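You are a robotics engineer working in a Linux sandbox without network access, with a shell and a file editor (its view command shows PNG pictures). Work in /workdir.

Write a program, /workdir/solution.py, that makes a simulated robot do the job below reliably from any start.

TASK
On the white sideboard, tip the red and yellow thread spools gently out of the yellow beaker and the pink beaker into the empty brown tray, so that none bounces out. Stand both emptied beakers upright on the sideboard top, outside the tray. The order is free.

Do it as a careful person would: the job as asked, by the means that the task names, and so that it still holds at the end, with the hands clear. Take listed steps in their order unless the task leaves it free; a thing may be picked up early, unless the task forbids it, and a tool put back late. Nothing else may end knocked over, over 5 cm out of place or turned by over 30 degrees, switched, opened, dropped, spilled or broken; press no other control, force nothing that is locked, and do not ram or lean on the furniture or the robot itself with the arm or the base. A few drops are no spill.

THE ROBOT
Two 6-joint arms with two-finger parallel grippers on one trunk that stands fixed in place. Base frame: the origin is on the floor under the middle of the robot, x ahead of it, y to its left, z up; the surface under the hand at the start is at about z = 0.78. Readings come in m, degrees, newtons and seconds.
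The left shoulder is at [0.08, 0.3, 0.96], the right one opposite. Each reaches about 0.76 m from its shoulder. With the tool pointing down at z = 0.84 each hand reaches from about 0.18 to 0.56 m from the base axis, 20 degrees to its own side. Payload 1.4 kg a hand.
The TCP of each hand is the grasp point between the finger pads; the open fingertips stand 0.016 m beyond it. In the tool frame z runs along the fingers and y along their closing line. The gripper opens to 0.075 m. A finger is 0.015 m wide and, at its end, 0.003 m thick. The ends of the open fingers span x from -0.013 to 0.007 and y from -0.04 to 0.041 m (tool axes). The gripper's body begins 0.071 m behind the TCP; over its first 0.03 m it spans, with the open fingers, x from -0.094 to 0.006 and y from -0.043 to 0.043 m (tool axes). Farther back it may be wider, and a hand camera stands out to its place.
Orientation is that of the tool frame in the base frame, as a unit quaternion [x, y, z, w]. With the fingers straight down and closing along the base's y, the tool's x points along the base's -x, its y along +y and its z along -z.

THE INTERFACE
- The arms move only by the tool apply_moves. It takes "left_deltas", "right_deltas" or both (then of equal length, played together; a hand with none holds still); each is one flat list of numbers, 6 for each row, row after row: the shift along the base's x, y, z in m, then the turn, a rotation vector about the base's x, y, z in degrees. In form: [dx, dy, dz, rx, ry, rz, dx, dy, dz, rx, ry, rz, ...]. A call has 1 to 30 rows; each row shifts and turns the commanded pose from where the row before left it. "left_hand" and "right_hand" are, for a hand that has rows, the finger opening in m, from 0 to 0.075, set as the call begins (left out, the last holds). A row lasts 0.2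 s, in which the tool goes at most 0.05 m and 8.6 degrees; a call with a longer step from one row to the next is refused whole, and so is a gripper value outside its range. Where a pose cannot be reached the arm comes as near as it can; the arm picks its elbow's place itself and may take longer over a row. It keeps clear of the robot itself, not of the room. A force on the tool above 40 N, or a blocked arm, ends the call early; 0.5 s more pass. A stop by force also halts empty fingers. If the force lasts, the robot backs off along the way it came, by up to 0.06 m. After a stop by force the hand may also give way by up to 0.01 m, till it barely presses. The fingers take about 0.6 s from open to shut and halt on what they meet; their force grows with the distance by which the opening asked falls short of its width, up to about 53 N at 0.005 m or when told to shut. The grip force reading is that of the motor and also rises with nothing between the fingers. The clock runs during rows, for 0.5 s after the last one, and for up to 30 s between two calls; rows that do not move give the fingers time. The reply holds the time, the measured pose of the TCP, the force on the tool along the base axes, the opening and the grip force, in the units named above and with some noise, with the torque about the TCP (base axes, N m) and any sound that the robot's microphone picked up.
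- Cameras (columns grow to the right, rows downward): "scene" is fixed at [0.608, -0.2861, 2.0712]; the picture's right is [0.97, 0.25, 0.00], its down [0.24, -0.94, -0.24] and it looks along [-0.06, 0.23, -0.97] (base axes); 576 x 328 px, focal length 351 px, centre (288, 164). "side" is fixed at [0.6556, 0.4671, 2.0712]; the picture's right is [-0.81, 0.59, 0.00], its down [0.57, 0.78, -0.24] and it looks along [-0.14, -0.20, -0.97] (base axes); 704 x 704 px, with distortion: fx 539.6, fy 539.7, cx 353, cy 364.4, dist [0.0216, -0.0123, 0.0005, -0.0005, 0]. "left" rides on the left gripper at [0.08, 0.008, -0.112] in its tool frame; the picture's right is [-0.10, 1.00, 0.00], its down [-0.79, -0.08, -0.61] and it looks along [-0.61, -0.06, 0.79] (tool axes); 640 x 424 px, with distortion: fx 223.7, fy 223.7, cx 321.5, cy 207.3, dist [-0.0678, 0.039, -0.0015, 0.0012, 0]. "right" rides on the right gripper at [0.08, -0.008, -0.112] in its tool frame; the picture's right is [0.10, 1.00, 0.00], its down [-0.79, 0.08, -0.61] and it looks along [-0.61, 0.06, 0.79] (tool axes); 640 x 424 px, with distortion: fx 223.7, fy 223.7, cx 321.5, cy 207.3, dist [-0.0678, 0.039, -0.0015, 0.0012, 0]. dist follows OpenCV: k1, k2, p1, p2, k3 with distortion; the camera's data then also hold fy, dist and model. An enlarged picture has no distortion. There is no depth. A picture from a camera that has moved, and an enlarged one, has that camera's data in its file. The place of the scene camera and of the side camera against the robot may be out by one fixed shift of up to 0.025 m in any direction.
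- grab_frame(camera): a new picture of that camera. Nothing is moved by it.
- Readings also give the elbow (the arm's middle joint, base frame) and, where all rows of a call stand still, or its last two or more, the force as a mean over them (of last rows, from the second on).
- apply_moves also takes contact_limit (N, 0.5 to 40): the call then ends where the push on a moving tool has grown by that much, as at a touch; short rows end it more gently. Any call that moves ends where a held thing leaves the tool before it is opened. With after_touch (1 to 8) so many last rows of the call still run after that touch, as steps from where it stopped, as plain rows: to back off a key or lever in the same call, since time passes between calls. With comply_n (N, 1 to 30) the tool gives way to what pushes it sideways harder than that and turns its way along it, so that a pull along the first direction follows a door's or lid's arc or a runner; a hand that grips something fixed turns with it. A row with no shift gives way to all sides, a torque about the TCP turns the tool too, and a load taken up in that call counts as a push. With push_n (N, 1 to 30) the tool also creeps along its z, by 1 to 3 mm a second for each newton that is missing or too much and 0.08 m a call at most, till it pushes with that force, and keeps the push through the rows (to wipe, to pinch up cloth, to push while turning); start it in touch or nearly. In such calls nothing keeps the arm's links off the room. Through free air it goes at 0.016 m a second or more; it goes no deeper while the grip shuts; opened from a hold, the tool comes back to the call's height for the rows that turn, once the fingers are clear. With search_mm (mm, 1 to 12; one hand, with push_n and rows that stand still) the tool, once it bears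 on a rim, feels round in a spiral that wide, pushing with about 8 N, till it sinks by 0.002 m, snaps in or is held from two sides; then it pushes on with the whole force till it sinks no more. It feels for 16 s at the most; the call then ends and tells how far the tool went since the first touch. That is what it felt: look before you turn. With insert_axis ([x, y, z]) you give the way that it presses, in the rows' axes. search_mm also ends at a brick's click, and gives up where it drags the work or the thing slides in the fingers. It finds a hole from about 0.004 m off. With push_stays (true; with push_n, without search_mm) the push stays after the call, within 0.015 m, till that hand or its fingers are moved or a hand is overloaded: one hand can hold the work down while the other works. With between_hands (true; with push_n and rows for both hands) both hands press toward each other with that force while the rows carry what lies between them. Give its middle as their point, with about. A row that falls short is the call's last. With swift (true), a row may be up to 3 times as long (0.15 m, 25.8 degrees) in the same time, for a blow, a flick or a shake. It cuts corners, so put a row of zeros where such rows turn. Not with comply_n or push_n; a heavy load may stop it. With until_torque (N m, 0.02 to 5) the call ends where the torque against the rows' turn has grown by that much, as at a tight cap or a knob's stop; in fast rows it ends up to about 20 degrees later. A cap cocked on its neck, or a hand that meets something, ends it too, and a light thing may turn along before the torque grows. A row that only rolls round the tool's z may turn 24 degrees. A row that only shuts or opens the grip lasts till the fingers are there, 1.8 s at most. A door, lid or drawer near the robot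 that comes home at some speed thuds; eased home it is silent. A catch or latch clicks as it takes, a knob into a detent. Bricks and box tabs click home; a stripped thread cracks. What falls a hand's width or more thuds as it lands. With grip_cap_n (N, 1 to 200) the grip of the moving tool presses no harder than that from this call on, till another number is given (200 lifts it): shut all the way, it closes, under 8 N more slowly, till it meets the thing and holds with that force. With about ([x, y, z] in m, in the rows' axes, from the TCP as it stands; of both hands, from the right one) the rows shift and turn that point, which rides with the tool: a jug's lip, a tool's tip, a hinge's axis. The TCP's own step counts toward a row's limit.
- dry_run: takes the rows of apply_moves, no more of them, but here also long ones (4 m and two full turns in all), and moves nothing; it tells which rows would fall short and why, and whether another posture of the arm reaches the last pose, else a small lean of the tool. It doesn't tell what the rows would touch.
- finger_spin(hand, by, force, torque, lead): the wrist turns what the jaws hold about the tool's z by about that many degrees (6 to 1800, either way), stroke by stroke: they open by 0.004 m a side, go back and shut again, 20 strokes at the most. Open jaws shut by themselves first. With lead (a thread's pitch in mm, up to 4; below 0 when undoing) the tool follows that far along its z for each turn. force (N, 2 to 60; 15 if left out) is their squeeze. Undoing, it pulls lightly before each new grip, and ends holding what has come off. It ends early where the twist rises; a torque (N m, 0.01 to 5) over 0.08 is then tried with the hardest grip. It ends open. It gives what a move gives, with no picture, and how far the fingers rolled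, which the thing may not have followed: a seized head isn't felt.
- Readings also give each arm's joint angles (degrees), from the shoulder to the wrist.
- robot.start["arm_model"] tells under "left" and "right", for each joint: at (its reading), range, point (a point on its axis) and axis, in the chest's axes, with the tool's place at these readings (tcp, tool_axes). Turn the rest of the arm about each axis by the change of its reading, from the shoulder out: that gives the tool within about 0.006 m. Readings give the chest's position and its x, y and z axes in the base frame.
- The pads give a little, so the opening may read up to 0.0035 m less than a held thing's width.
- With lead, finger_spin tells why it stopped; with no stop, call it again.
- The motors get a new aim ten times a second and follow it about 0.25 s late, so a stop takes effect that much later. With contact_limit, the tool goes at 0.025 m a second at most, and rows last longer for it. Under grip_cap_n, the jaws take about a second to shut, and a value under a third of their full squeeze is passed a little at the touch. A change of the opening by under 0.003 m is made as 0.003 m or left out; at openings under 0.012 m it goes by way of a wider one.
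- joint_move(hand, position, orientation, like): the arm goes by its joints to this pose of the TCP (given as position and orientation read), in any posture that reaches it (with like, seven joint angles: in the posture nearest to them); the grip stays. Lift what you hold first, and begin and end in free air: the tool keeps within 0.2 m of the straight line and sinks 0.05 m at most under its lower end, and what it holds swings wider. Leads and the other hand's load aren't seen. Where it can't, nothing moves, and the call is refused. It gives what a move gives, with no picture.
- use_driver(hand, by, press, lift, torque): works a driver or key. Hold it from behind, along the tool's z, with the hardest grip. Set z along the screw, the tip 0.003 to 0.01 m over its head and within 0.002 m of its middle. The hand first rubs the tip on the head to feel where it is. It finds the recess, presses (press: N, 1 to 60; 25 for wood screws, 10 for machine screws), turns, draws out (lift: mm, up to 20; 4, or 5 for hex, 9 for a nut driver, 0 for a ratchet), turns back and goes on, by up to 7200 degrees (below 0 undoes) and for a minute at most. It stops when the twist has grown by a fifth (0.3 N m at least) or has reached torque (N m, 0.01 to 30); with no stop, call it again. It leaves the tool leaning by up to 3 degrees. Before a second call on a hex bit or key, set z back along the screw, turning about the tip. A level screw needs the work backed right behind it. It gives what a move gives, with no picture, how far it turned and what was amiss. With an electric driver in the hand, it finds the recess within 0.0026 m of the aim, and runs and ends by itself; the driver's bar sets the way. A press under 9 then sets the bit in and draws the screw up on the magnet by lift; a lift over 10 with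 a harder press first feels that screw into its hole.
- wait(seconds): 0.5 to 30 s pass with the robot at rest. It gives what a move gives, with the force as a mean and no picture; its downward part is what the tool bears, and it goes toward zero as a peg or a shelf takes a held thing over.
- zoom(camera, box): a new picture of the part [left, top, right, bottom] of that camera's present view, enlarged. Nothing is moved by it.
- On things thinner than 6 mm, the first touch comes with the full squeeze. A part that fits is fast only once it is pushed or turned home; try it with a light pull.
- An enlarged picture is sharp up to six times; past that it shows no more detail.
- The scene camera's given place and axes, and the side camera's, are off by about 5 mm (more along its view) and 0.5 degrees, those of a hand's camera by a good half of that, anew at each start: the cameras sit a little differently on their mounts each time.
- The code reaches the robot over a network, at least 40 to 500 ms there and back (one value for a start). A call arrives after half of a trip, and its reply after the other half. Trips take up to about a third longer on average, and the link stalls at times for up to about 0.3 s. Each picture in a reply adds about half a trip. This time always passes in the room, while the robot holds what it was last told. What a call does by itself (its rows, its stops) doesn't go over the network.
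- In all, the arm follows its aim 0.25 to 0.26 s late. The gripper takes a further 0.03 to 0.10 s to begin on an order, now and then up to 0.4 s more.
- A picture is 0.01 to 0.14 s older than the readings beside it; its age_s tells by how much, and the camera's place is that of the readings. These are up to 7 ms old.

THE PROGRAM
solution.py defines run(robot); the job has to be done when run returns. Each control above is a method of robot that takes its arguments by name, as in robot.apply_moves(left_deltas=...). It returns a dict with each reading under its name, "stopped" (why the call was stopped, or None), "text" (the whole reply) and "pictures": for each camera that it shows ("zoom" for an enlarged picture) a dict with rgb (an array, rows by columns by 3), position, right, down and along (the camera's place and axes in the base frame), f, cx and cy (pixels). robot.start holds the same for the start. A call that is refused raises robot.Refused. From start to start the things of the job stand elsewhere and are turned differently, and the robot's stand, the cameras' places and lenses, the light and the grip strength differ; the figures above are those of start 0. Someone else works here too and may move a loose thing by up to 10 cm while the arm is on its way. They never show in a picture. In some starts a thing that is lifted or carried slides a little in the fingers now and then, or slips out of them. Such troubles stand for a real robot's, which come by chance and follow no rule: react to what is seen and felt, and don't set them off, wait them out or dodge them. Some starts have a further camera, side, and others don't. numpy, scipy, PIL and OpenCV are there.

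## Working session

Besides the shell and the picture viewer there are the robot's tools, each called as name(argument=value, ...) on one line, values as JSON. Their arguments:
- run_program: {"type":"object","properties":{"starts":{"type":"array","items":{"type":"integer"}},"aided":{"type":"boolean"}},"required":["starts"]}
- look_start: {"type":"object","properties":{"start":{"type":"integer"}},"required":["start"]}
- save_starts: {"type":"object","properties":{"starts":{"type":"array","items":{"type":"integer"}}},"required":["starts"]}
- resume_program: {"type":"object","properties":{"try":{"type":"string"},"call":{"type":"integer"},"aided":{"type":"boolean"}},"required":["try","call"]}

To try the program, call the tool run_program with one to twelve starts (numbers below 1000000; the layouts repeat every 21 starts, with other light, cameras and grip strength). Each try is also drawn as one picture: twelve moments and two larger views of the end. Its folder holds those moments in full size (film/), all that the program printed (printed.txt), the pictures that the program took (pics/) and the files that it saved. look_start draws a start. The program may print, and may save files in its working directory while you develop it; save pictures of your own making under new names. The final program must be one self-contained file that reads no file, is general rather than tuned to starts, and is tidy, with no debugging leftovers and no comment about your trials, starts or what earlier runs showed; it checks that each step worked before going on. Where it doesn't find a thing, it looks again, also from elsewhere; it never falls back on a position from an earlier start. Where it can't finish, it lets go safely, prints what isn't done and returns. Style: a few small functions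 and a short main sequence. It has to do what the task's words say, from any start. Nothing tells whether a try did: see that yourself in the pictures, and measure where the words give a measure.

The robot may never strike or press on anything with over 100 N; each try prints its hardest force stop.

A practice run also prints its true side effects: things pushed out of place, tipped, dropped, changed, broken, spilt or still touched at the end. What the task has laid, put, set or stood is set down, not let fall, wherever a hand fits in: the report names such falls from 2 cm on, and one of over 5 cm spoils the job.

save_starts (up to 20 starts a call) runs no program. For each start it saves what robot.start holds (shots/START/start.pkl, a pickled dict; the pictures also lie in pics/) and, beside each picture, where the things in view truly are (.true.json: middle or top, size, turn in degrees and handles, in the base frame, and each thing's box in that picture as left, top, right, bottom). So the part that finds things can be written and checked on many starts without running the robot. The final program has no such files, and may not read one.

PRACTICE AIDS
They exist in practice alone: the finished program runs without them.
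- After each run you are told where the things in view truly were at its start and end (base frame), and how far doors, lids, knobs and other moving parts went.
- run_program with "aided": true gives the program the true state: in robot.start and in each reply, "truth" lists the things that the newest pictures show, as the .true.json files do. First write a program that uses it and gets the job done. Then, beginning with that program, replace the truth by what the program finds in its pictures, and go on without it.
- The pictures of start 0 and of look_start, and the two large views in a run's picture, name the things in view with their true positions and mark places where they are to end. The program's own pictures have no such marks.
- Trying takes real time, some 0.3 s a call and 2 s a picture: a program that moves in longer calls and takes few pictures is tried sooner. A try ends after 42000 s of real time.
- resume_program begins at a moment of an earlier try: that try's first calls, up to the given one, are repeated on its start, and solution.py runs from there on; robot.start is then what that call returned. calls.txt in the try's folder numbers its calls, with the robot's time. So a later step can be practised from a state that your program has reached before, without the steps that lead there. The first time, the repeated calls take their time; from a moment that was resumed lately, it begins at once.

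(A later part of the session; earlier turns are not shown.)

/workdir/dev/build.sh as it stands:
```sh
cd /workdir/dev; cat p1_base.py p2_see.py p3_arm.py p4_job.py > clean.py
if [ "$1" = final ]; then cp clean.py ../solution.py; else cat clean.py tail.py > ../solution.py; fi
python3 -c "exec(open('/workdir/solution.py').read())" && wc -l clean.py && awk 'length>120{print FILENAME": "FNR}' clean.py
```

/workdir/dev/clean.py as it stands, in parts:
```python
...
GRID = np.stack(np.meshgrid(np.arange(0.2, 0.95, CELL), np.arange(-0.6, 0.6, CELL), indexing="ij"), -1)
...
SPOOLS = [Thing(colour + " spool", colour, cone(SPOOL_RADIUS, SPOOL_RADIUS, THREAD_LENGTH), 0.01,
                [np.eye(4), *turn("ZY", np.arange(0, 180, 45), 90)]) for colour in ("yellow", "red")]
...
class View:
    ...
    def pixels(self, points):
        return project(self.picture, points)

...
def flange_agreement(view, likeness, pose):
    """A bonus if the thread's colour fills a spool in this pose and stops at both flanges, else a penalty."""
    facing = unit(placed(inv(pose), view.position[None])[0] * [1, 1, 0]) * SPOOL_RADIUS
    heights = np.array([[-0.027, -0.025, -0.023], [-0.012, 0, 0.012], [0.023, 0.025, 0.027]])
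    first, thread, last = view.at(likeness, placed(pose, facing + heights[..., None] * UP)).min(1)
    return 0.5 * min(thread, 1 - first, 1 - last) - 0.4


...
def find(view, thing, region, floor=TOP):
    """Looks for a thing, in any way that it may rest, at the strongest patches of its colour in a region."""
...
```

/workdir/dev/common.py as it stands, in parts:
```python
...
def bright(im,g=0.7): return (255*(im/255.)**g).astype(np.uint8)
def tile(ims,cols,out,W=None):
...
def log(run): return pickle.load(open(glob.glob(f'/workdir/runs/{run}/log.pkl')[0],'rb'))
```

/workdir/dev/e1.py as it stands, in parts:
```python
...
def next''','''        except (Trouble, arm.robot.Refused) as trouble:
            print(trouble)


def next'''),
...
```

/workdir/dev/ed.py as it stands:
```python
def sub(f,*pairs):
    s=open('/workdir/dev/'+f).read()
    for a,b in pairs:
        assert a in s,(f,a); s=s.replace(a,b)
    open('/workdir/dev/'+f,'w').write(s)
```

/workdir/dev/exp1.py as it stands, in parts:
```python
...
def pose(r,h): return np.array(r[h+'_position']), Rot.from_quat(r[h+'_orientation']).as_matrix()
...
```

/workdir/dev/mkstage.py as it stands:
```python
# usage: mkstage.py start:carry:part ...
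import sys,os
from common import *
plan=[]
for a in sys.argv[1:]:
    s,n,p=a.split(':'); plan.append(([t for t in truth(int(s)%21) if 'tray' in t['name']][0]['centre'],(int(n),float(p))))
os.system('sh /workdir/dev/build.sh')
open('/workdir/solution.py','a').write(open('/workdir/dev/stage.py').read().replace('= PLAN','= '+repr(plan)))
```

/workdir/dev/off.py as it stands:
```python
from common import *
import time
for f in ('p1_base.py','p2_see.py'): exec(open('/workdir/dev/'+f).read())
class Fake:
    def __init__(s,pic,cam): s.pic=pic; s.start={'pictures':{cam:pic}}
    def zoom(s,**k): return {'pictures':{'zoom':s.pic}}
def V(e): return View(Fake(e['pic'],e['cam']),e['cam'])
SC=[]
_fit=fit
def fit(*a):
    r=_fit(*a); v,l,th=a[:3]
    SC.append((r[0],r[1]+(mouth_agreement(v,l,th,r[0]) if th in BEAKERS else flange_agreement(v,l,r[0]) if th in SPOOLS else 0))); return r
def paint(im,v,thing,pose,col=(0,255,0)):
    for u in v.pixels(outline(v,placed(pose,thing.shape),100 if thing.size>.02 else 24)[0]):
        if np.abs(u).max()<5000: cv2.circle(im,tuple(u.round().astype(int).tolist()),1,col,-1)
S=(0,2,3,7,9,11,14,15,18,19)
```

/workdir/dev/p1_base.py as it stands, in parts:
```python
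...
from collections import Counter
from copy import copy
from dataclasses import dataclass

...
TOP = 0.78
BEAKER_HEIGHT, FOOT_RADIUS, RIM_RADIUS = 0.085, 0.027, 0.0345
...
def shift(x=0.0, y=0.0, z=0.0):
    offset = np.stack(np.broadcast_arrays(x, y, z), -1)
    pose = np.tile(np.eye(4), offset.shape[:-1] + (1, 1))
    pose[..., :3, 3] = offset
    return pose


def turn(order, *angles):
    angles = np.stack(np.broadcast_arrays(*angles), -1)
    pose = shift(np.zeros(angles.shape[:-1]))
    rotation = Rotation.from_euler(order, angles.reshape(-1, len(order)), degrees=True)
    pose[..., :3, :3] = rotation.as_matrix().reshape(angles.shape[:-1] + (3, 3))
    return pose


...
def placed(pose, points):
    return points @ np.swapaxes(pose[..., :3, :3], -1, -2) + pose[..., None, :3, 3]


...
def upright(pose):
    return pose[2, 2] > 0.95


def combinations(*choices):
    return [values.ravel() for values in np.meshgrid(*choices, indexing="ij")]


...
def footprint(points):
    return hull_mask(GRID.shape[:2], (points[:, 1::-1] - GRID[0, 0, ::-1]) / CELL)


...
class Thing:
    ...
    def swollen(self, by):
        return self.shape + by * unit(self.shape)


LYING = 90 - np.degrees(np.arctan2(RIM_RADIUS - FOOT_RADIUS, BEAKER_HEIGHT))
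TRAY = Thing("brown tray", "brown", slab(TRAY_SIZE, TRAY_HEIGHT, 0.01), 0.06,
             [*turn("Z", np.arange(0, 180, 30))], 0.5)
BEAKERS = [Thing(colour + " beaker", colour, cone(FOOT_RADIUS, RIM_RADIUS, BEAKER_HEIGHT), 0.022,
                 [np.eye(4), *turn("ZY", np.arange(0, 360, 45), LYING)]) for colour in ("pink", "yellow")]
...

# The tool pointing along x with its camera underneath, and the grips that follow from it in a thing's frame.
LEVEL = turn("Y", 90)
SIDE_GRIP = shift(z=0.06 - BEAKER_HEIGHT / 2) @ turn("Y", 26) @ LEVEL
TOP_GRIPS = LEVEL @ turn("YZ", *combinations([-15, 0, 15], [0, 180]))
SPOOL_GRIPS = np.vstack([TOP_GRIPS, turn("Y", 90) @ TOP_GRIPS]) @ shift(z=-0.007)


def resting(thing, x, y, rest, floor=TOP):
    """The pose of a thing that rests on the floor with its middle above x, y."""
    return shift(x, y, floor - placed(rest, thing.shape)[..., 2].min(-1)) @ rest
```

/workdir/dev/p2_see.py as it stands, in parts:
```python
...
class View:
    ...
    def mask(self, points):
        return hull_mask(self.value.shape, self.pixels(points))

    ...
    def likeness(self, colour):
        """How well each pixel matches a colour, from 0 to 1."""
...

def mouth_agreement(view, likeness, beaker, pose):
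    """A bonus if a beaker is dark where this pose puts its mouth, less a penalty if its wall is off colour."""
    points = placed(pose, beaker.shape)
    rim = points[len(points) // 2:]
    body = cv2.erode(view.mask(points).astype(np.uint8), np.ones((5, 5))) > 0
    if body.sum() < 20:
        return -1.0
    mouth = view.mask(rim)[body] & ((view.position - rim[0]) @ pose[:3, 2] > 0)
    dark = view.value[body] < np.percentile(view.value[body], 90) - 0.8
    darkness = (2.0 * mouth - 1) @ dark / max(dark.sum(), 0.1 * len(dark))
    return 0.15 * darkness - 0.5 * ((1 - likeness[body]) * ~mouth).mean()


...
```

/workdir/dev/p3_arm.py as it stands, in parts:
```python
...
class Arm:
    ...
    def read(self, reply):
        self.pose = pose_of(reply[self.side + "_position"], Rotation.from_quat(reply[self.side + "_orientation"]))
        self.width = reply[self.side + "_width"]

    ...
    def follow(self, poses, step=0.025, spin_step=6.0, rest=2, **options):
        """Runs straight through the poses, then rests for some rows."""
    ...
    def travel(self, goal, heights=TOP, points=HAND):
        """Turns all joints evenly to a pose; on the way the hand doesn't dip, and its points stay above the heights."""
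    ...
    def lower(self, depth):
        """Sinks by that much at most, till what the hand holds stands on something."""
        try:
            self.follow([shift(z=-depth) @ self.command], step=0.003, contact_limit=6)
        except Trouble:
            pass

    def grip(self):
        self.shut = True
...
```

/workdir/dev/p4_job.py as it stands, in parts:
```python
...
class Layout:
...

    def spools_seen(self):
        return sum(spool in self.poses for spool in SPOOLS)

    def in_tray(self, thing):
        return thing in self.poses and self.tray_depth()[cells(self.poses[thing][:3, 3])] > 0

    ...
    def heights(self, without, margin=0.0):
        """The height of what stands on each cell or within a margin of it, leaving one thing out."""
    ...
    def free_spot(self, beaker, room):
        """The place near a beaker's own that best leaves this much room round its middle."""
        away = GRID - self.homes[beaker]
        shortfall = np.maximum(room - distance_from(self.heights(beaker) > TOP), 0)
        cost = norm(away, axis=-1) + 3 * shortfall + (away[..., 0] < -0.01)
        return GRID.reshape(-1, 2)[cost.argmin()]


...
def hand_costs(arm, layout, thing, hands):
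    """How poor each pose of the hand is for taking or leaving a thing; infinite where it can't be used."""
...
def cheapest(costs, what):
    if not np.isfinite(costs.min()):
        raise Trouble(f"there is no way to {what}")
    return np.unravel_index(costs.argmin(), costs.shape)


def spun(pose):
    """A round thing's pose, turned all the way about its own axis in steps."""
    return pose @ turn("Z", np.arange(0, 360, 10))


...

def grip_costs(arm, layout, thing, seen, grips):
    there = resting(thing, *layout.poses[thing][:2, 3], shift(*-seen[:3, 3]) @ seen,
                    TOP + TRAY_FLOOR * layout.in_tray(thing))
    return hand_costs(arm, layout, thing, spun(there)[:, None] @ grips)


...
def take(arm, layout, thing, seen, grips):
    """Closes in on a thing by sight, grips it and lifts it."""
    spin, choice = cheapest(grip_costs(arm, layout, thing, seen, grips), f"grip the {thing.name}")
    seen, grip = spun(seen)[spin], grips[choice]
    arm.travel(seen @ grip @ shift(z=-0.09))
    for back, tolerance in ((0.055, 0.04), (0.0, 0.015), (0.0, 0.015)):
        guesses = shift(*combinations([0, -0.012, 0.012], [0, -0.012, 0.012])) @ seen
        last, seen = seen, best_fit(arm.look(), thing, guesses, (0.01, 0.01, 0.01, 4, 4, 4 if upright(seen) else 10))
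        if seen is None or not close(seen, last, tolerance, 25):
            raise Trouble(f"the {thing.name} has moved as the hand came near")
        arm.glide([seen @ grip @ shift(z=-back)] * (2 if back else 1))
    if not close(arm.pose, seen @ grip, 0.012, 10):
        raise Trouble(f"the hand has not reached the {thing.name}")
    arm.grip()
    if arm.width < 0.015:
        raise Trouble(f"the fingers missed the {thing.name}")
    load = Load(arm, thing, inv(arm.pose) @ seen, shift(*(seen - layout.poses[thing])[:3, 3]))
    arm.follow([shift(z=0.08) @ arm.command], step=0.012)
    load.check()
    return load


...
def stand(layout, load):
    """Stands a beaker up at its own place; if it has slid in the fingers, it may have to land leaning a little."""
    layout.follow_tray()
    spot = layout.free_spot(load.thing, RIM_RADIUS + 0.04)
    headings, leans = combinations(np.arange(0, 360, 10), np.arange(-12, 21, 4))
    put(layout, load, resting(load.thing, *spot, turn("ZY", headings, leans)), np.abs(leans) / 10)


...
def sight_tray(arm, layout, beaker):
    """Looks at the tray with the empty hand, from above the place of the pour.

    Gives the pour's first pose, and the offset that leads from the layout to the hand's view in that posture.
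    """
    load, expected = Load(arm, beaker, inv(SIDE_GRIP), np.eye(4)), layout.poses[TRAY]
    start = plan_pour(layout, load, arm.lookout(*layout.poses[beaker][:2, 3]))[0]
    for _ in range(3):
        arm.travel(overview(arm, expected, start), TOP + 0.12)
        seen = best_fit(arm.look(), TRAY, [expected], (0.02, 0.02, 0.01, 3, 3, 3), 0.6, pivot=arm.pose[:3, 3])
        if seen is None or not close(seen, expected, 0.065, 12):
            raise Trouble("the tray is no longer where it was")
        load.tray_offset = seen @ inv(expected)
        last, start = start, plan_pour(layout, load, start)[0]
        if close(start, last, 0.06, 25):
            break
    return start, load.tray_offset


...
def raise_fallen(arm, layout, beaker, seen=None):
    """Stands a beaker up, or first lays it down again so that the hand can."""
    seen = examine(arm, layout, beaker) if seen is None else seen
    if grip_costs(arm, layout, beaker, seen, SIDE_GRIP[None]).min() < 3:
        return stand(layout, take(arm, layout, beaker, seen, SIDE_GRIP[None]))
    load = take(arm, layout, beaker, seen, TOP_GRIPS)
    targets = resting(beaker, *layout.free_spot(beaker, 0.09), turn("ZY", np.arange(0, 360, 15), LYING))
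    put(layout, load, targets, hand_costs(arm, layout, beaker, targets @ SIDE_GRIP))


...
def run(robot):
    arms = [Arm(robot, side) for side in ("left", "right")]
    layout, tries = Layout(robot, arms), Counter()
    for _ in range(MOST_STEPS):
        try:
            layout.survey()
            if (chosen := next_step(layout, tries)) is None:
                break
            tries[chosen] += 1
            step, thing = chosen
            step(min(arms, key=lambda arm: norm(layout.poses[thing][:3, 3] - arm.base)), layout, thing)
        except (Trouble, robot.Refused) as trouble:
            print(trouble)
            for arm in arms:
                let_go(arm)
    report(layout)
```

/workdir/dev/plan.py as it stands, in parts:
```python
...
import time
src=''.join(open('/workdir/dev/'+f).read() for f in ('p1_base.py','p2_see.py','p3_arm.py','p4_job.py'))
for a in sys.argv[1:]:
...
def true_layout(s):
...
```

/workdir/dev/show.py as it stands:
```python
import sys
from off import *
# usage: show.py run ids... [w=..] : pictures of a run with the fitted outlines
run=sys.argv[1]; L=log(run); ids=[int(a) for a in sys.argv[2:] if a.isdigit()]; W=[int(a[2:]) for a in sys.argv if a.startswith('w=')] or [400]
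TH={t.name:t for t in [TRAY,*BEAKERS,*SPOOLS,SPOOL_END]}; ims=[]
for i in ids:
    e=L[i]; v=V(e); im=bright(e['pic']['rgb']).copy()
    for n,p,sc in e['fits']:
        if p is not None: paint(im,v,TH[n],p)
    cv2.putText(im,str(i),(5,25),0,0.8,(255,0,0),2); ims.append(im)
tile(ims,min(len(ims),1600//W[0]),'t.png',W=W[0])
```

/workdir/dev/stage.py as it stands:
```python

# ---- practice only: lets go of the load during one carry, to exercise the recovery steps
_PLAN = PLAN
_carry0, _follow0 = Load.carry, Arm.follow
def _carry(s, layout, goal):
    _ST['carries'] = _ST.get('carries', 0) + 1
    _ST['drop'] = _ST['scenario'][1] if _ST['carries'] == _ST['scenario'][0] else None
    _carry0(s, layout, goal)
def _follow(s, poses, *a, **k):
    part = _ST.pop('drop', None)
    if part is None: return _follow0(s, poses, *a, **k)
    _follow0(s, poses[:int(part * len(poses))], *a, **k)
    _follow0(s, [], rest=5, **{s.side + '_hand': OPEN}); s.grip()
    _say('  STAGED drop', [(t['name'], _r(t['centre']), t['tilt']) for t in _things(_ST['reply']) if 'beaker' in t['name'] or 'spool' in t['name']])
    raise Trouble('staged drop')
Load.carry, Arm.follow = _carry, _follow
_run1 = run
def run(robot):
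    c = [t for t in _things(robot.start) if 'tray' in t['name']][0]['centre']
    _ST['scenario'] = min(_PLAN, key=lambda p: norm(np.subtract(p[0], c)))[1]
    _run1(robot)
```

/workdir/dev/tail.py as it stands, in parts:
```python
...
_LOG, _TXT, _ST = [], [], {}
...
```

```bash
cd /workdir/dev && cat > e4.py <<'E'
from ed import sub
sub('p1_base.py',
('''# The tool pointing along x with its camera underneath, and the grips that follow from it in a thing's frame.
LEVEL = turn("Y", 90)
SIDE_GRIP = shift(z=0.06 - BEAKER_HEIGHT / 2) @ turn("Y", 26) @ LEVEL
TOP_GRIPS = LEVEL @ turn("YZ", *combinations([-15, 0, 15], [0, 180]))
SPOOL_GRIPS = np.vstack([TOP_GRIPS, turn("Y", 90) @ TOP_GRIPS]) @ shift(z=-0.007)
''','''LEVEL = turn("Y", 90)  # the tool pointing along x, with its camera underneath


def grip_family(height, pitches, shortfalls):
    """Grips across a round thing, in its own frame, with the camera on either side."""
    pitch, shortfall, flip = combinations(pitches, shortfalls, [0, 180])
    return shift(z=height) @ turn("Y", pitch) @ LEVEL @ turn("Z", flip) @ shift(z=-shortfall)


SIDE_GRIP = grip_family(0.0175, 26, 0.0)[0]
BEAKER_GRIPS = grip_family(0.0175, np.arange(-34, 60, 15), [0, 0.008])
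SPOOL_GRIPS = grip_family(0.0, [-30, -15, 0, 15, 30, 60, 75, 90], 0.007)
'''))
sub('p2_see.py',
('''def mouth_agreement(view, likeness, beaker, pose):
    """A bonus if a beaker is dark where this pose puts its mouth, less a penalty if its wall is off colour."""
''','''def mouth_agreement(view, likeness, beaker, pose):
    """A bonus if a beaker is dark where this pose puts its mouth; penalties if its colour is missing or spreads on."""
'''),
('''    return 0.15 * darkness - 0.5 * ((1 - likeness[body]) * ~mouth).mean()
''','''    inner, outer = (view.mask(placed(pose, beaker.swollen(by))) for by in (0.003, 0.012))
    beyond = likeness[outer & ~inner & ~view.hidden]
    return 0.07 * darkness - 0.5 * ((1 - likeness[body]) * ~mouth).mean() - 0.6 * beyond.sum() / (len(beyond) + 1)
'''))
sub('p3_arm.py',
('''        try:
            self.follow([shift(z=-depth) @ self.command], step=0.003, contact_limit=6)
        except Trouble:
            pass
''','''        for _ in range(3):
            height = self.pose[2, 3]
            with suppress(Trouble):
                self.follow([shift(z=-depth) @ self.command], step=0.003, contact_limit=6)
            if height - self.pose[2, 3] > 0.005:  # a stop right at the start may be only the joints' friction
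                return
'''))
sub('p1_base.py',('from copy import copy\n','from contextlib import suppress\nfrom copy import copy\n'))
sub('p4_job.py',
('''def grip_costs(arm, layout, thing, seen, grips):
''','''def grip_costs(arm, layout, thing, seen, grips):
    """How poor each grip is from each side of a thing; in the tray, the camera has to see over the wall."""
'''),
('''    return hand_costs(arm, layout, thing, spun(there)[:, None] @ grips)
''','''    hands = spun(there)[:, None] @ grips
    low = np.maximum(TOP + 0.15 - (hands @ arm.mount)[..., 2, 3], 0)
    return hand_costs(arm, layout, thing, hands) + 30 * low * layout.in_tray(thing)
'''),
('arm.travel(seen @ grip @ shift(z=-0.09))','arm.travel(shift(z=0.02) @ seen @ grip @ shift(z=-0.09))'),
('''    if grip_costs(arm, layout, beaker, seen, SIDE_GRIP[None]).min() < 3:
        return stand(layout, take(arm, layout, beaker, seen, SIDE_GRIP[None]))
    load = take(arm, layout, beaker, seen, TOP_GRIPS)
    targets = resting(beaker, *layout.free_spot(beaker, 0.09), turn("ZY", np.arange(0, 360, 15), LYING))
''','''    spot = layout.free_spot(beaker, 0.09)
    standing = spun(resting(beaker, *spot, np.eye(4)))[:, None] @ BEAKER_GRIPS
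    direct = hand_costs(arm, layout, beaker, standing).min(0) < 2
    costs = np.where(direct, grip_costs(arm, layout, beaker, seen, BEAKER_GRIPS), np.inf)
    if costs.min() < 3.5 or upright(seen):
        return stand(layout, take(arm, layout, beaker, seen, BEAKER_GRIPS[direct]))
    load = take(arm, layout, beaker, seen, BEAKER_GRIPS)
    targets = resting(beaker, *spot, turn("ZY", np.arange(0, 360, 15), LYING))
'''),
('''    if not np.isfinite(costs.min()):''','''    if not np.isfinite(costs).any():'''),
('''            step(min(arms, key=lambda arm: norm(layout.poses[thing][:3, 3] - arm.base)), layout, thing)
''','''            step(layout.arm_for(thing), layout, thing)
'''),
('''    def spools_seen(self):''','''    def arm_for(self, thing):
        """The arm nearest to a thing, or to the place where it belongs."""
        place = self.homes.get(thing, self.poses[thing][:2, 3])
        return min(self.arms, key=lambda arm: norm(place - arm.base[:2]))

    def spools_seen(self):'''))
E
python3 e4.py && sh build.sh && cat > res.py <<'E'
# offline: which fallen beakers can be taken, directly or in two steps
import sys; sys.argv=['x']
exec(open('plan.py').read().split("if __name__")[0])
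rng=np.random.default_rng(1); out=Counter(); ex=[]
for s in range(21):
    for k in range(8):
        arms,lay=true_layout(s); b=BEAKERS[k%2]; arm=lay.arm_for(b); home=lay.homes[b]
        for _ in range(100):
            xy=home+rng.normal(0,0.05,2) if k<4 else lay.poses[TRAY][:2,3]*(f:=rng.uniform(.3,1))+home*(1-f)+rng.normal(0,0.04,2)
            P=resting(b,*xy,turn('ZY',rng.uniform(0,360),LYING if k<6 else 0)); fp=footprint(placed(P,b.shape))
            if (lay.heights(b)[fp]<TOP+0.01).all() and xy[0]>home[0]-0.1: break
        lay.poses[b]=P; spot=lay.free_spot(b,0.09); standing=spun(resting(b,*spot,np.eye(4)))[:,None]@BEAKER_GRIPS
        direct=hand_costs(arm,lay,b,standing).min(0)<2; c=grip_costs(arm,lay,b,P,BEAKER_GRIPS); cd=np.where(direct,c,np.inf).min()
        res='direct' if cd<3.5 or (k>=6 and cd<99) else 'two' if c.min()<99 and k<6 else 'none'
        out[('lying' if k<6 else 'up','tray' if lay.in_tray(b) else 'top',res)]+=1
        if res=='none': ex.append((s,k,round(norm(xy-arm.base[:2]),2)))
print(sorted(out.items())); print(ex); print(direct.astype(int))
E
python3 res.py
```

```text
991 clean.py
[(('lying', 'top', 'direct'), 68), (('lying', 'top', 'none'), 1), (('lying', 'top', 'two'), 36), (('lying', 'tray', 'direct'), 13), (('lying', 'tray', 'none'), 1), (('lying', 'tray', 'two'), 7), (('up', 'top', 'direct'), 16), (('up', 'tray', 'direct'), 26)]
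[(12, 5, np.float64(0.63)), (14, 5, np.float64(0.51))]
[0 0 0 0 0 0 0 0 0 0 0 0 0 0 0 0 1 1 1 1 1 1 1 1 1 1 1 1]
```

```bash
cd /workdir/dev && cat >> stage.py <<'E'
_plan1 = plan_pour
def plan_pour(layout, load, near):
    h = _plan1(layout, load, near)
    if _ST['scenario'][0] == 0 and not layout.pours and load.arm.shut:
        b = h[4] @ load.held; h = shift(*(layout.homes[load.thing] + [0.01, 0] - b[:2, 3] - 0.07 * b[:2, 2])) @ h
    return h
E
python3 mkstage.py 26:1:0.6 27:1:1.0 30:4:0.4 31:0:0 32:0:0 33:5:0.15 34:4:0.8
```

```text
991 clean.py
```

run_program(starts=[26,27,30,31,32,33,34], aided=true)

```text
start 26: the program ran to its end; ended at 508 s after 248 calls; force stops 0; side effects: beaker tipped; picture: runs/016_start26/film.png
truly, at the start (base frame, m): plastic beaker middle [0.52, -0.3, 0.823], turned 0.0 degrees; catch-all tray middle [0.518, -0.083, 0.8], turned -79.0 degrees; thread spool middle [0.52, -0.3, 0.809], turned 0.0 degrees; sideboard top top [0.652, -0.005, 0.78], turned -90.0 degrees; plastic beaker middle [0.52, 0.2, 0.823], turned 0.0 degrees; thread spool middle [0.52, 0.2, 0.809], turned 0.0 degrees; hand sanitiser bottle middle [0.41, -0.545, 0.83], turned -60.0 degrees; toothbrush middle [0.451, 0.36, 0.787], turned -30.0 degrees; hand wipes pack middle [0.505, 0.47, 0.85], turned -15.0 degrees; baby wipes pack middle [0.505, 0.47, 0.807], turned 160.0 degrees; baby oil bottle middle [0.6, -0.52, 0.868], turned 0.0 degrees; ballpoint pen middle [0.45, 0.587, 0.784], turned 5.0 degrees; cotton pads pack middle [0.695, 0.412, 0.825], turned -5.0 degrees; carved money toad middle [0.735, 0.3, 0.845], turned 0.0 degrees; tape roll middle [0.71, 0.1, 0.792], turned 0.0 degrees; sideboard far door middle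 [0.403, 0.405, 0.48], turned to 0.0 degrees (shut 0.0, open 100.0)
truly, at the end (base frame, m): plastic beaker middle [0.528, -0.313, 0.823], turned 0.0 degrees; catch-all tray middle [0.518, -0.083, 0.8], turned -79.0 degrees; thread spool middle [0.493, -0.039, 0.809], turned 146.0 degrees; sideboard top top [0.652, -0.005, 0.78], turned -90.0 degrees; plastic beaker middle [0.555, 0.178, 0.81], turned -98.0 degrees; thread spool middle [0.676, 0.152, 0.805], turned 51.0 degrees; hand sanitiser bottle middle [0.41, -0.545, 0.83], turned -60.0 degrees; ballpoint pen middle [0.45, 0.587, 0.784], turned 5.0 degrees; hand wipes pack middle [0.505, 0.47, 0.85], turned -15.0 degrees
truly, parts that move: sideboard far door turns from 0 (shut) to 100 (open) degrees: 0 at the start, 0 to 0 on the way, 0 at the end; sideboard near door turns from 0 (shut) to 100 (open) degrees: 0 at the start, 0 to 0 on the way, 0 at the end; sideboard top drawer slides from 0 (shut) to 363 (open) mm: 0 at the start, 0 to 0 on the way, 0 at the end; sideboard second drawer slides from 0 (shut) to 363 (open) mm: 0 at the start, 0 to 0 on the way, 0 at the end
staged drop
there is no way to set the pink beaker down
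there is no way to set the pink beaker down
there is no way to set the pink beaker down
there is no way to set the pink beaker down
there is no way to set the pink beaker down
there is no way to set the pink beaker down
there is no way to grip the yellow spool
there is no way to grip the yellow spool
there is no way to grip the yellow spool
there is no way to grip the yellow spool
there is no way to grip the yellow spool
there is no way to grip the yellow spool
Not done: the yellow spool was not seen in the tray; the pink beaker was not seen standing beside it

start 27: the program ran to its end; ended at 335 s after 126 calls; force stops 0; side effects: beaker tipped; picture: runs/016_start27/film.png
truly, at the start (base frame, m): plastic beaker middle [0.57, -0.3, 0.823], turned 0.0 degrees; catch-all tray middle [0.551, -0.067, 0.8], turned 77.0 degrees; thread spool middle [0.57, -0.3, 0.809], turned 0.0 degrees; sideboard top top [0.702, -0.005, 0.78], turned -90.0 degrees; plastic beaker middle [0.57, 0.2, 0.823], turned 0.0 degrees; thread spool middle [0.57, 0.2, 0.809], turned 0.0 degrees; toothbrush middle [0.501, 0.36, 0.787], turned -30.0 degrees; hand sanitiser bottle middle [0.46, -0.545, 0.83], turned -60.0 degrees; hand wipes pack middle [0.555, 0.47, 0.85], turned -15.0 degrees; baby wipes pack middle [0.555, 0.47, 0.807], turned 160.0 degrees; ballpoint pen middle [0.5, 0.587, 0.784], turned 5.0 degrees; baby oil bottle middle [0.65, -0.52, 0.868], turned 0.0 degrees; sticky notes pack middle [0.519, -0.018, 0.795], turned 167.0 degrees; cotton pads pack middle [0.745, 0.412, 0.825], turned -5.0 degrees; carved money toad middle [0.785, 0.3, 0.845], turned 0.0 degrees; sideboard far door middle [0.453, 0.405, 0.48], turned to 0.0 degrees (shut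 0.0, open 100.0)
truly, at the end (base frame, m): plastic beaker middle [0.583, -0.302, 0.823], turned -10.0 degrees; catch-all tray middle [0.551, -0.069, 0.8], turned 77.0 degrees; thread spool middle [0.595, -0.202, 0.798], turned -180.0 degrees; sideboard top top [0.702, -0.005, 0.78], turned -90.0 degrees; plastic beaker middle [0.48, -0.146, 0.814], turned -20.0 degrees; thread spool middle [0.625, -0.114, 0.798], turned 170.0 degrees; hand sanitiser bottle middle [0.46, -0.545, 0.83], turned -60.0 degrees; ballpoint pen middle [0.5, 0.587, 0.784], turned 5.0 degrees
truly, parts that move: sideboard far door turns from 0 (shut) to 100 (open) degrees: 0 at the start, 0 to 0 on the way, 0 at the end; sideboard top drawer slides from 0 (shut) to 363 (open) mm: 0 at the start, 0 to 0 on the way, 0 at the end; sideboard near door turns from 0 (shut) to 100 (open) degrees: 0 at the start, 0 to 0 on the way, 0 at the end; sideboard second drawer slides from 0 (shut) to 363 (open) mm: 0 at the start, 0 to 0 on the way, 0 at the end
staged drop
there is no way to grip the pink beaker
there is no way to grip the pink beaker
there is no way to grip the pink beaker
there is no way to grip the pink beaker
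there is no way to grip the pink beaker
there is no way to grip the pink beaker
Not done: the pink beaker was not seen standing beside it

start 30: the program ran to its end; ended at 273 s after 114 calls; force stops 0; side effects: none; picture: runs/016_start30/film.png
truly, at the start (base frame, m): plastic beaker middle [0.52, -0.25, 0.823], turned 0.0 degrees; catch-all tray middle [0.508, -0.029, 0.8], turned 109.0 degrees; thread spool middle [0.52, -0.25, 0.809], turned 0.0 degrees; sideboard top top [0.652, 0.045, 0.78], turned -90.0 degrees; plastic beaker middle [0.52, 0.25, 0.823], turned 0.0 degrees; thread spool middle [0.52, 0.25, 0.809], turned 0.0 degrees; toothbrush middle [0.451, 0.41, 0.787], turned -30.0 degrees; hand sanitiser bottle middle [0.41, -0.495, 0.83], turned -60.0 degrees; hand wipes pack middle [0.505, 0.52, 0.85], turned -15.0 degrees; baby wipes pack middle [0.505, 0.52, 0.807], turned 160.0 degrees; baby oil bottle middle [0.6, -0.47, 0.868], turned 0.0 degrees; sticky notes pack middle [0.455, -0.004, 0.795], turned -161.0 degrees; cotton pads pack middle [0.695, 0.462, 0.825], turned -5.0 degrees; carved money toad middle [0.735, 0.35, 0.845], turned 0.0 degrees; ballpoint pen middle [0.45, 0.637, 0.784], turned 5.0 degrees; tape roll middle [0.71, 0.15, 0.792], turned 0.0 degrees
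truly, at the end (base frame, m): plastic beaker middle [0.563, -0.257, 0.823], turned 17.0 degrees; catch-all tray middle [0.508, -0.029, 0.8], turned 109.0 degrees; thread spool middle [0.472, -0.124, 0.798], turned 72.0 degrees; sideboard top top [0.652, 0.045, 0.78], turned -90.0 degrees; plastic beaker middle [0.529, 0.251, 0.823], turned 5.0 degrees; thread spool middle [0.549, -0.021, 0.798], turned 146.0 degrees; hand sanitiser bottle middle [0.41, -0.495, 0.83], turned -60.0 degrees; ballpoint pen middle [0.45, 0.637, 0.784], turned 5.0 degrees; hand wipes pack middle [0.505, 0.52, 0.85], turned -15.0 degrees; toothbrush middle [0.451, 0.41, 0.787], turned -30.0 degrees; baby wipes pack middle [0.505, 0.52, 0.807], turned 160.0 degrees
truly, parts that move: sideboard near door turns from 0 (shut) to 100 (open) degrees: 0 at the start, 0 to 0 on the way, 0 at the end; sideboard top drawer slides from 0 (shut) to 363 (open) mm: 0 at the start, 0 to 0 on the way, 0 at the end
staged drop
Done: both spools are in the tray, both beakers stand.

start 31: the program ran to its end; ended at 663 s after 345 calls; force stops 0; side effects: beaker tipped; beaker was dropped, not set down; picture: runs/016_start31/film.png
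truly, at the start (base frame, m): plastic beaker middle [0.52, -0.2, 0.823], turned 0.0 degrees; catch-all tray middle [0.511, 0.023, 0.8], turned -95.0 degrees; thread spool middle [0.52, -0.2, 0.809], turned 0.0 degrees; sideboard top top [0.652, 0.095, 0.78], turned -90.0 degrees; plastic beaker middle [0.52, 0.3, 0.823], turned 0.0 degrees; thread spool middle [0.52, 0.3, 0.809], turned 0.0 degrees; hand sanitiser bottle middle [0.41, -0.445, 0.83], turned -60.0 degrees; toothbrush middle [0.451, 0.46, 0.787], turned -30.0 degrees; baby oil bottle middle [0.6, -0.42, 0.868], turned 0.0 degrees; hand wipes pack middle [0.505, 0.57, 0.85], turned -15.0 degrees; baby wipes pack middle [0.505, 0.57, 0.807], turned 160.0 degrees; sticky notes pack middle [0.549, -0.021, 0.795], turned -5.0 degrees; tape roll middle [0.71, 0.2, 0.792], turned 0.0 degrees; carved money toad middle [0.735, 0.4, 0.845], turned 0.0 degrees; card wallet case middle [0.73, -0.42, 0.791], turned 0.0 degrees; cotton pads pack middle [0.695, 0.512, 0.825], turned -5.0 degrees
truly, at the end (base frame, m): plastic beaker middle [0.579, -0.187, 0.81], turned -79.0 degrees; catch-all tray middle [0.503, 0.024, 0.8], turned -93.0 degrees; thread spool middle [0.574, -0.19, 0.798], turned 89.0 degrees; sideboard top top [0.652, 0.095, 0.78], turned -90.0 degrees; plastic beaker middle [0.525, 0.357, 0.823], turned -28.0 degrees; thread spool middle [0.545, 0.254, 0.794], turned 150.0 degrees; hand sanitiser bottle middle [0.41, -0.445, 0.83], turned -60.0 degrees; toothbrush middle [0.451, 0.46, 0.787], turned -30.0 degrees; ballpoint pen middle [0.45, 0.687, 0.784], turned 5.0 degrees; hand wipes pack middle [0.505, 0.57, 0.85], turned -15.0 degrees
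truly, parts that move: sideboard near door turns from 0 (shut) to 100 (open) degrees: 0 at the start, 0 to 0 on the way, 0 at the end; sideboard top drawer slides from 0 (shut) to 363 (open) mm: 0 at the start, 0 to 0 on the way, 0 at the end; sideboard second drawer slides from 0 (shut) to 363 (open) mm: 0 at the start, 0 to 0 on the way, 0 at the end
the yellow spool is no longer where it was
the yellow spool is no longer where it was
the yellow spool is no longer where it was
the yellow spool is no longer where it was
the yellow spool is no longer where it was
the yellow spool is no longer where it was
the right arm was stopped: stopped in row 6 (right hand): the held thing left the tool; the commanded pose is now the measured one
there is no way to set the yellow beaker down
there is no way to set the yellow beaker down
there is no way to set the yellow beaker down
the right arm was stopped: stopped in row 8 (right hand): the held thing left the tool; the commanded pose is now the measured one
there is no way to set the yellow beaker down
there is no way to set the yellow beaker down
Not done: the yellow spool was not seen in the tray; the red spool was not seen in the tray; the yellow beaker was not seen standing beside it

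start 32: the program ran to its end; ended at 280 s after 121 calls; force stops 0; side effects: none; picture: runs/016_start32/film.png
truly, at the start (base frame, m): plastic beaker middle [0.52, -0.2, 0.823], turned 0.0 degrees; catch-all tray middle [0.545, -0.047, 0.8], turned 3.0 degrees; thread spool middle [0.52, -0.2, 0.809], turned 0.0 degrees; sideboard top top [0.652, 0.095, 0.78], turned -90.0 degrees; plastic beaker middle [0.52, 0.3, 0.823], turned 0.0 degrees; thread spool middle [0.52, 0.3, 0.809], turned 0.0 degrees; hand sanitiser bottle middle [0.41, -0.445, 0.83], turned -60.0 degrees; toothbrush middle [0.451, 0.46, 0.787], turned -30.0 degrees; baby oil bottle middle [0.6, -0.42, 0.868], turned 0.0 degrees; hand wipes pack middle [0.505, 0.57, 0.85], turned -15.0 degrees; baby wipes pack middle [0.505, 0.57, 0.807], turned 160.0 degrees; tape roll middle [0.71, 0.2, 0.792], turned 0.0 degrees; carved money toad middle [0.735, 0.4, 0.845], turned 0.0 degrees; sticky notes pack middle [0.583, -0.003, 0.795], turned 93.0 degrees; card wallet case middle [0.73, -0.42, 0.791], turned 0.0 degrees; cotton pads pack middle [0.695, 0.512, 0.825], turned -5.0 degrees
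truly, at the end (base frame, m): plastic beaker middle [0.529, -0.228, 0.823], turned 5.0 degrees; catch-all tray middle [0.545, -0.047, 0.8], turned 3.0 degrees; thread spool middle [0.455, -0.108, 0.798], turned 17.0 degrees; sideboard top top [0.652, 0.095, 0.78], turned -90.0 degrees; plastic beaker middle [0.534, 0.298, 0.823], turned -2.0 degrees; thread spool middle [0.609, 0.265, 0.794], turned -31.0 degrees; hand sanitiser bottle middle [0.41, -0.445, 0.83], turned -60.0 degrees; toothbrush middle [0.451, 0.46, 0.787], turned -30.0 degrees; hand wipes pack middle [0.505, 0.57, 0.85], turned -15.0 degrees; ballpoint pen middle [0.45, 0.687, 0.784], turned 5.0 degrees; baby wipes pack middle [0.505, 0.57, 0.807], turned 160.0 degrees
truly, parts that move: sideboard near door turns from 0 (shut) to 100 (open) degrees: 0 at the start, 0 to 0 on the way, 0 at the end; sideboard top drawer slides from 0 (shut) to 363 (open) mm: 0 at the start, 0 to 0 on the way, 0 at the end; sideboard second drawer slides from 0 (shut) to 363 (open) mm: 0 at the start, 0 to 0 on the way, 0 at the end
the yellow spool is no longer where it was
the yellow spool is no longer where it was
the yellow spool is no longer where it was
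the yellow spool is no longer where it was
the yellow spool is no longer where it was
the yellow spool is no longer where it was
Not done: the yellow spool was not seen in the tray

start 33: the program ran to its end; ended at 289 s after 118 calls; force stops 0; side effects: beaker tipped; picture: runs/016_start33/film.png
truly, at the start (base frame, m): plastic beaker middle [0.57, -0.25, 0.823], turned 0.0 degrees; catch-all tray middle [0.531, -0.039, 0.8], turned -89.0 degrees; thread spool middle [0.57, -0.25, 0.809], turned 0.0 degrees; sideboard top top [0.702, 0.045, 0.78], turned -90.0 degrees; plastic beaker middle [0.57, 0.25, 0.823], turned 0.0 degrees; thread spool middle [0.57, 0.25, 0.809], turned 0.0 degrees; toothbrush middle [0.501, 0.41, 0.787], turned -30.0 degrees; hand sanitiser bottle middle [0.46, -0.495, 0.83], turned -60.0 degrees; hand wipes pack middle [0.555, 0.52, 0.85], turned -15.0 degrees; baby wipes pack middle [0.555, 0.52, 0.807], turned 160.0 degrees; sticky notes pack middle [0.573, -0.079, 0.795], turned 1.0 degrees; baby oil bottle middle [0.65, -0.47, 0.868], turned 0.0 degrees; ballpoint pen middle [0.5, 0.637, 0.784], turned 5.0 degrees; cotton pads pack middle [0.745, 0.462, 0.825], turned -5.0 degrees; carved money toad middle [0.785, 0.35, 0.845], turned 0.0 degrees; tape roll middle [0.76, 0.15, 0.792], turned 0.0 degrees
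truly, at the end (base frame, m): plastic beaker middle [0.465, -0.064, 0.814], turned 3.0 degrees; catch-all tray middle [0.531, -0.039, 0.8], turned -89.0 degrees; thread spool middle [0.533, -0.143, 0.798], turned 34.0 degrees; sideboard top top [0.702, 0.045, 0.78], turned -90.0 degrees; plastic beaker middle [0.579, 0.245, 0.823], turned -4.0 degrees; thread spool middle [0.509, 0.011, 0.798], turned -161.0 degrees; hand sanitiser bottle middle [0.46, -0.495, 0.83], turned -60.0 degrees
truly, parts that move: sideboard near door turns from 0 (shut) to 100 (open) degrees: 0 at the start, 0 to 0 on the way, 0 at the end; sideboard top drawer slides from 0 (shut) to 363 (open) mm: 0 at the start, 0 to 0 on the way, 0 at the end; sideboard second drawer slides from 0 (shut) to 363 (open) mm: 0 at the start, 0 to 0 on the way, 0 at the end
staged drop
the yellow beaker is no longer where it was
the yellow beaker is no longer where it was
the yellow beaker is no longer where it was
the yellow beaker is no longer where it was
the yellow beaker is no longer where it was
the yellow beaker is no longer where it was
Not done: the yellow beaker was not seen standing beside it

start 34: the program ran to its end; ended at 363 s after 143 calls; force stops 0; side effects: none; picture: runs/016_start34/film.png
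truly, at the start (base frame, m): plastic beaker middle [0.52, -0.25, 0.823], turned 0.0 degrees; catch-all tray middle [0.497, 0.037, 0.8], turned -96.0 degrees; thread spool middle [0.52, -0.25, 0.809], turned 0.0 degrees; sideboard top top [0.652, 0.045, 0.78], turned -90.0 degrees; plastic beaker middle [0.52, 0.25, 0.823], turned 0.0 degrees; thread spool middle [0.52, 0.25, 0.809], turned 0.0 degrees; toothbrush middle [0.451, 0.41, 0.787], turned -30.0 degrees; hand sanitiser bottle middle [0.41, -0.495, 0.83], turned -60.0 degrees; hand wipes pack middle [0.505, 0.52, 0.85], turned -15.0 degrees; baby wipes pack middle [0.505, 0.52, 0.807], turned 160.0 degrees; baby oil bottle middle [0.6, -0.47, 0.868], turned 0.0 degrees; sticky notes pack middle [0.534, -0.007, 0.795], turned -6.0 degrees; cotton pads pack middle [0.695, 0.462, 0.825], turned -5.0 degrees; carved money toad middle [0.735, 0.35, 0.845], turned 0.0 degrees; ballpoint pen middle [0.45, 0.637, 0.784], turned 5.0 degrees; tape roll middle [0.71, 0.15, 0.792], turned 0.0 degrees
truly, at the end (base frame, m): plastic beaker middle [0.539, -0.245, 0.823], turned -31.0 degrees; catch-all tray middle [0.495, 0.037, 0.8], turned -96.0 degrees; thread spool middle [0.423, -0.025, 0.809], turned 48.0 degrees; sideboard top top [0.652, 0.045, 0.78], turned -90.0 degrees; plastic beaker middle [0.523, 0.253, 0.823], turned 2.0 degrees; thread spool middle [0.479, 0.059, 0.798], turned 138.0 degrees; hand sanitiser bottle middle [0.41, -0.495, 0.83], turned -60.0 degrees; ballpoint pen middle [0.45, 0.637, 0.784], turned 5.0 degrees; hand wipes pack middle [0.505, 0.52, 0.85], turned -15.0 degrees; toothbrush middle [0.451, 0.41, 0.787], turned -30.0 degrees
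truly, parts that move: sideboard near door turns from 0 (shut) to 100 (open) degrees: 0 at the start, 0 to 0 on the way, 0 at the end; sideboard top drawer slides from 0 (shut) to 363 (open) mm: 0 at the start, 0 to 0 on the way, 0 at the end; sideboard second drawer slides from 0 (shut) to 363 (open) mm: 0 at the start, 0 to 0 on the way, 0 at the end
staged drop
Done: both spools are in the tray, both beakers stand.
```

```bash
cd /workdir/dev && awk '/^empty yellow/{n++} n>=1' ../runs/016_start31/log.txt | grep -E "^(empty|raise|put)|STOP|TROUBLE in (take|put|pour)|held|lowered|look/(examine|take|check)|MOVED" | cut -c1-125 | head -48; echo; grep -m3 -E "look/examine yellow spool|all_views yellow spool" ../runs/016_start3[12]/log.txt | cut -c9-140;  grep -E "look/examine yellow beaker" ../runs/016_start33/log.txt | head -3
```

```text
empty yellow beaker c 95
  #47 c99 right look/examine yellow beaker 1.03 [526, -200, 825] tilt 2 err [6, 0, 2] true tilt 0
  #48 c101 right look/take yellow beaker 0.96 [527, -197, 829] tilt 2 err [7, 3, 6] true tilt 0
  #49 c104 right look/take yellow beaker 0.97 [527, -198, 829] tilt 1 err [7, 2, 6] true tilt 0
  #50 c106 right look/take yellow beaker 0.93 [528, -198, 828] tilt 1 err [7, 2, 5] true tilt 0
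  #51 c110 right look/check yellow beaker 0.95 [526, -196, 896] tilt 2 err [8, 2, 6] true tilt 1
  held [-2, 2, -1] [0, 0] w 0.0661
  STOP call 111 stopped in row 6 (right hand): the held thing left the tool; the commanded pose is now the measured one
  TROUBLE in pour the right arm was stopped: stopped in row 6 (right hand): the held thing left the tool; the commanded pose 
  TROUBLE in empty the right arm was stopped: stopped in row 6 (right hand): the held thing left the tool; the commanded pose
raise_fallen yellow beaker c 120
  #56 c122 right look/examine yellow beaker 0.95 [590, -188, 814] tilt 85 err [6, 1, 4] true tilt 86
  #57 c124 right look/take yellow beaker 0.85 [590, -188, 816] tilt 86 err [6, 1, 6] true tilt 86
  #58 c127 right look/take yellow beaker 0.88 [591, -190, 814] tilt 86 err [7, -1, 4] true tilt 86
  #59 c129 right look/take yellow beaker 0.90 [591, -190, 813] tilt 85 err [7, -1, 3] true tilt 86
  #60 c133 right look/check yellow beaker 0.96 [587, -190, 876] tilt 87 err [7, -1, 3] true tilt 87
  held [-20, 0, 9] [60, 2] w 0.0686
put c 133
  TROUBLE in put there is no way to set the yellow beaker down
  STOP call 135 stopped in row 4 (right hand): the force on the tool changed by as much as was asked; the commanded pose now 
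  STOP call 136 stopped in row 2 (right hand): the force on the tool changed by as much as was asked; the commanded pose now 
  lowered 8 force [-0.6, 0.8, -0.4] w 0.0686
raise_fallen yellow beaker c 143
  #65 c145 right look/examine yellow beaker 0.95 [587, -174, 814] tilt 84 err [7, 0, 4] true tilt 86
  #66 c147 right look/take yellow beaker 0.91 [587, -174, 814] tilt 85 err [7, 0, 4] true tilt 86
  #67 c150 right look/take yellow beaker 0.91 [587, -175, 813] tilt 86 err [7, -1, 3] true tilt 86
  #68 c152 right look/take yellow beaker 0.97 [587, -175, 811] tilt 85 err [7, -1, 1] true tilt 86
  #69 c156 right look/check yellow beaker 0.95 [579, -174, 872] tilt 88 err [7, 1, 2] true tilt 88
  held [-9, 1, -3] [47, 2] w 0.0674
put c 156
  TROUBLE in put there is no way to set the yellow beaker down
  STOP call 158 stopped in row 2 (right hand): the force on the tool changed by as much as was asked; the commanded pose now 
  STOP call 159 stopped in row 2 (right hand): the force on the tool changed by as much as was asked; the commanded pose now 
  STOP call 160 stopped in row 3 (right hand): the force on the tool changed by as much as was asked; the commanded pose now 
  lowered 5 force [5.6, 1.1, -0.2] w 0.0674
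raise_fallen yellow beaker c 167
  #74 c169 right look/examine yellow beaker 0.97 [578, -184, 814] tilt 86 err [6, 2, 4] true tilt 86
  #75 c171 right look/take yellow beaker 0.91 [580, -184, 813] tilt 85 err [8, 2, 3] true tilt 86
  #76 c174 right look/take yellow beaker 0.92 [579, -186, 812] tilt 86 err [7, 0, 2] true tilt 86
  #77 c176 right look/take yellow beaker 0.92 [579, -186, 811] tilt 86 err [7, 0, 1] true tilt 86
  #78 c180 right look/check yellow beaker 0.96 [575, -185, 878] tilt 86 err [7, 1, 1] true tilt 87
  held [-16, 1, 2] [45, 1] w 0.0688
put c 180
  TROUBLE in put there is no way to set the yellow beaker down
  STOP call 182 stopped in row 2 (right hand): the force on the tool changed by as much as was asked; the commanded pose now 
  STOP call 183 stopped in row 2 (right hand): the force on the tool changed by as much as was asked; the commanded pose now 
  STOP call 184 stopped in row 2 (right hand): the force on the tool changed by as much as was asked; the commanded pose now 
  lowered 11 force [-5.0, -1.1, -2.2] w 0.0688

016_start31/log.txt:  #14 c46 side fixed_views/all_views yellow spool 0.68 [543, 268, 794] tilt 90 err [-3, 14, 0] true tilt 90
016_start31/log.txt:  #19 c54 side fixed_views/all_views yellow spool 0.66 [542, 269, 794] tilt 90 err [-4, 15, 0] true tilt 90
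016_start31/log.txt:  #21 c57 left look/examine yellow spool 0.57 
016_start32/log.txt:  #12 c44 scene fixed_views/all_views yellow spool 1.07 [616, 275, 793] tilt 90 err [7, 10, -1] true tilt 90
016_start32/log.txt:  #15 c50 scene fixed_views/all_views yellow spool 1.06 [616, 275, 793] tilt 90 err [7, 10, -1] true tilt 90
016_start32/log.txt:  #18 c56 scene fixed_views/all_views yellow spool 1.06 [616, 275, 793] tilt 90 err [7, 10, -1] true tilt 90
  #15 c49 right look/examine yellow beaker 0.97 [582, -252, 838] tilt 4 err [12, -2, 15] true tilt 0
  #24 c84 right look/examine yellow beaker 0.51 
  #27 c90 right look/examine yellow beaker 0.51 
```

```bash
cd /workdir/dev && python3 show.py 016_start31 21 w=533 && cp t.png t1.png && python3 - <<'E'
from off import *
ims=[]
for run,i,th in (('016_start31',21,SPOOLS[0]),('016_start32',14,SPOOLS[0]),('016_start33',24,BEAKERS[1])):
    L=log(run); i=next(j for j in range(i,i+5) if L[j]['tag']=='look/examine'); e=L[i]; v=V(e); SC.clear()
    t=min([t for t in e['truth'] if th.name.split()[1] in t['name'] and t['tilt']>45],key=lambda t:norm(v.position-t['centre']))
    find(v,th,norm(GRID-t['centre'][:2],axis=-1)<0.09); im=bright(e['pic']['rgb']).copy(); l=(v.likeness(th.colour)*255).astype(np.uint8)
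    top=sorted(SC,key=lambda x:-x[1])[:3]; print(run,i,t['centre'],t['yaw'],[(round(s,2),p[:3,3].round(3).tolist(),p[:3,2].round(1).tolist(),round(flange_agreement(v,v.likeness(th.colour),p),2)) for p,s in top])
    if top: paint(im,v,th,top[0][0])
    u=v.pixels(np.array(t['centre'])).astype(int); w=50 if th in SPOOLS else 90; sl=np.s_[max(u[1]-w,0):u[1]+w,max(u[0]-w,0):u[0]+w]
    ims+=[cv2.resize(im[sl],(260,260),interpolation=cv2.INTER_CUBIC),cv2.resize(l[sl],(260,260))]
tile(ims,6,'t.png')
E
```

```text
016_start31 21 [0.546, 0.254, 0.794] 151.0 [(np.float64(0.57), [0.535, 0.239, 0.799], [-0.0, -0.0, 1.0], np.float32(0.1)), (np.float64(0.52), [0.536, 0.239, 0.8], [-0.0, -0.0, 1.0], np.float32(0.07)), (np.float64(0.13), [0.519, 0.245, 0.788], [1.0, -0.3, 0.0], np.float32(-0.31))]
016_start32 14 [0.609, 0.265, 0.794] -31.0 []
016_start33 24 [0.465, -0.064, 0.814] 3.0 [(np.float64(0.51), [0.479, -0.055, 0.84], [0.0, 1.0, 0.1], np.float32(-0.4)), (np.float64(0.48), [0.5, -0.042, 0.816], [0.1, -1.0, 0.1], np.float32(-0.4)), (np.float64(0.48), [0.499, -0.043, 0.816], [0.1, -1.0, 0.1], np.float32(-0.4))]
```

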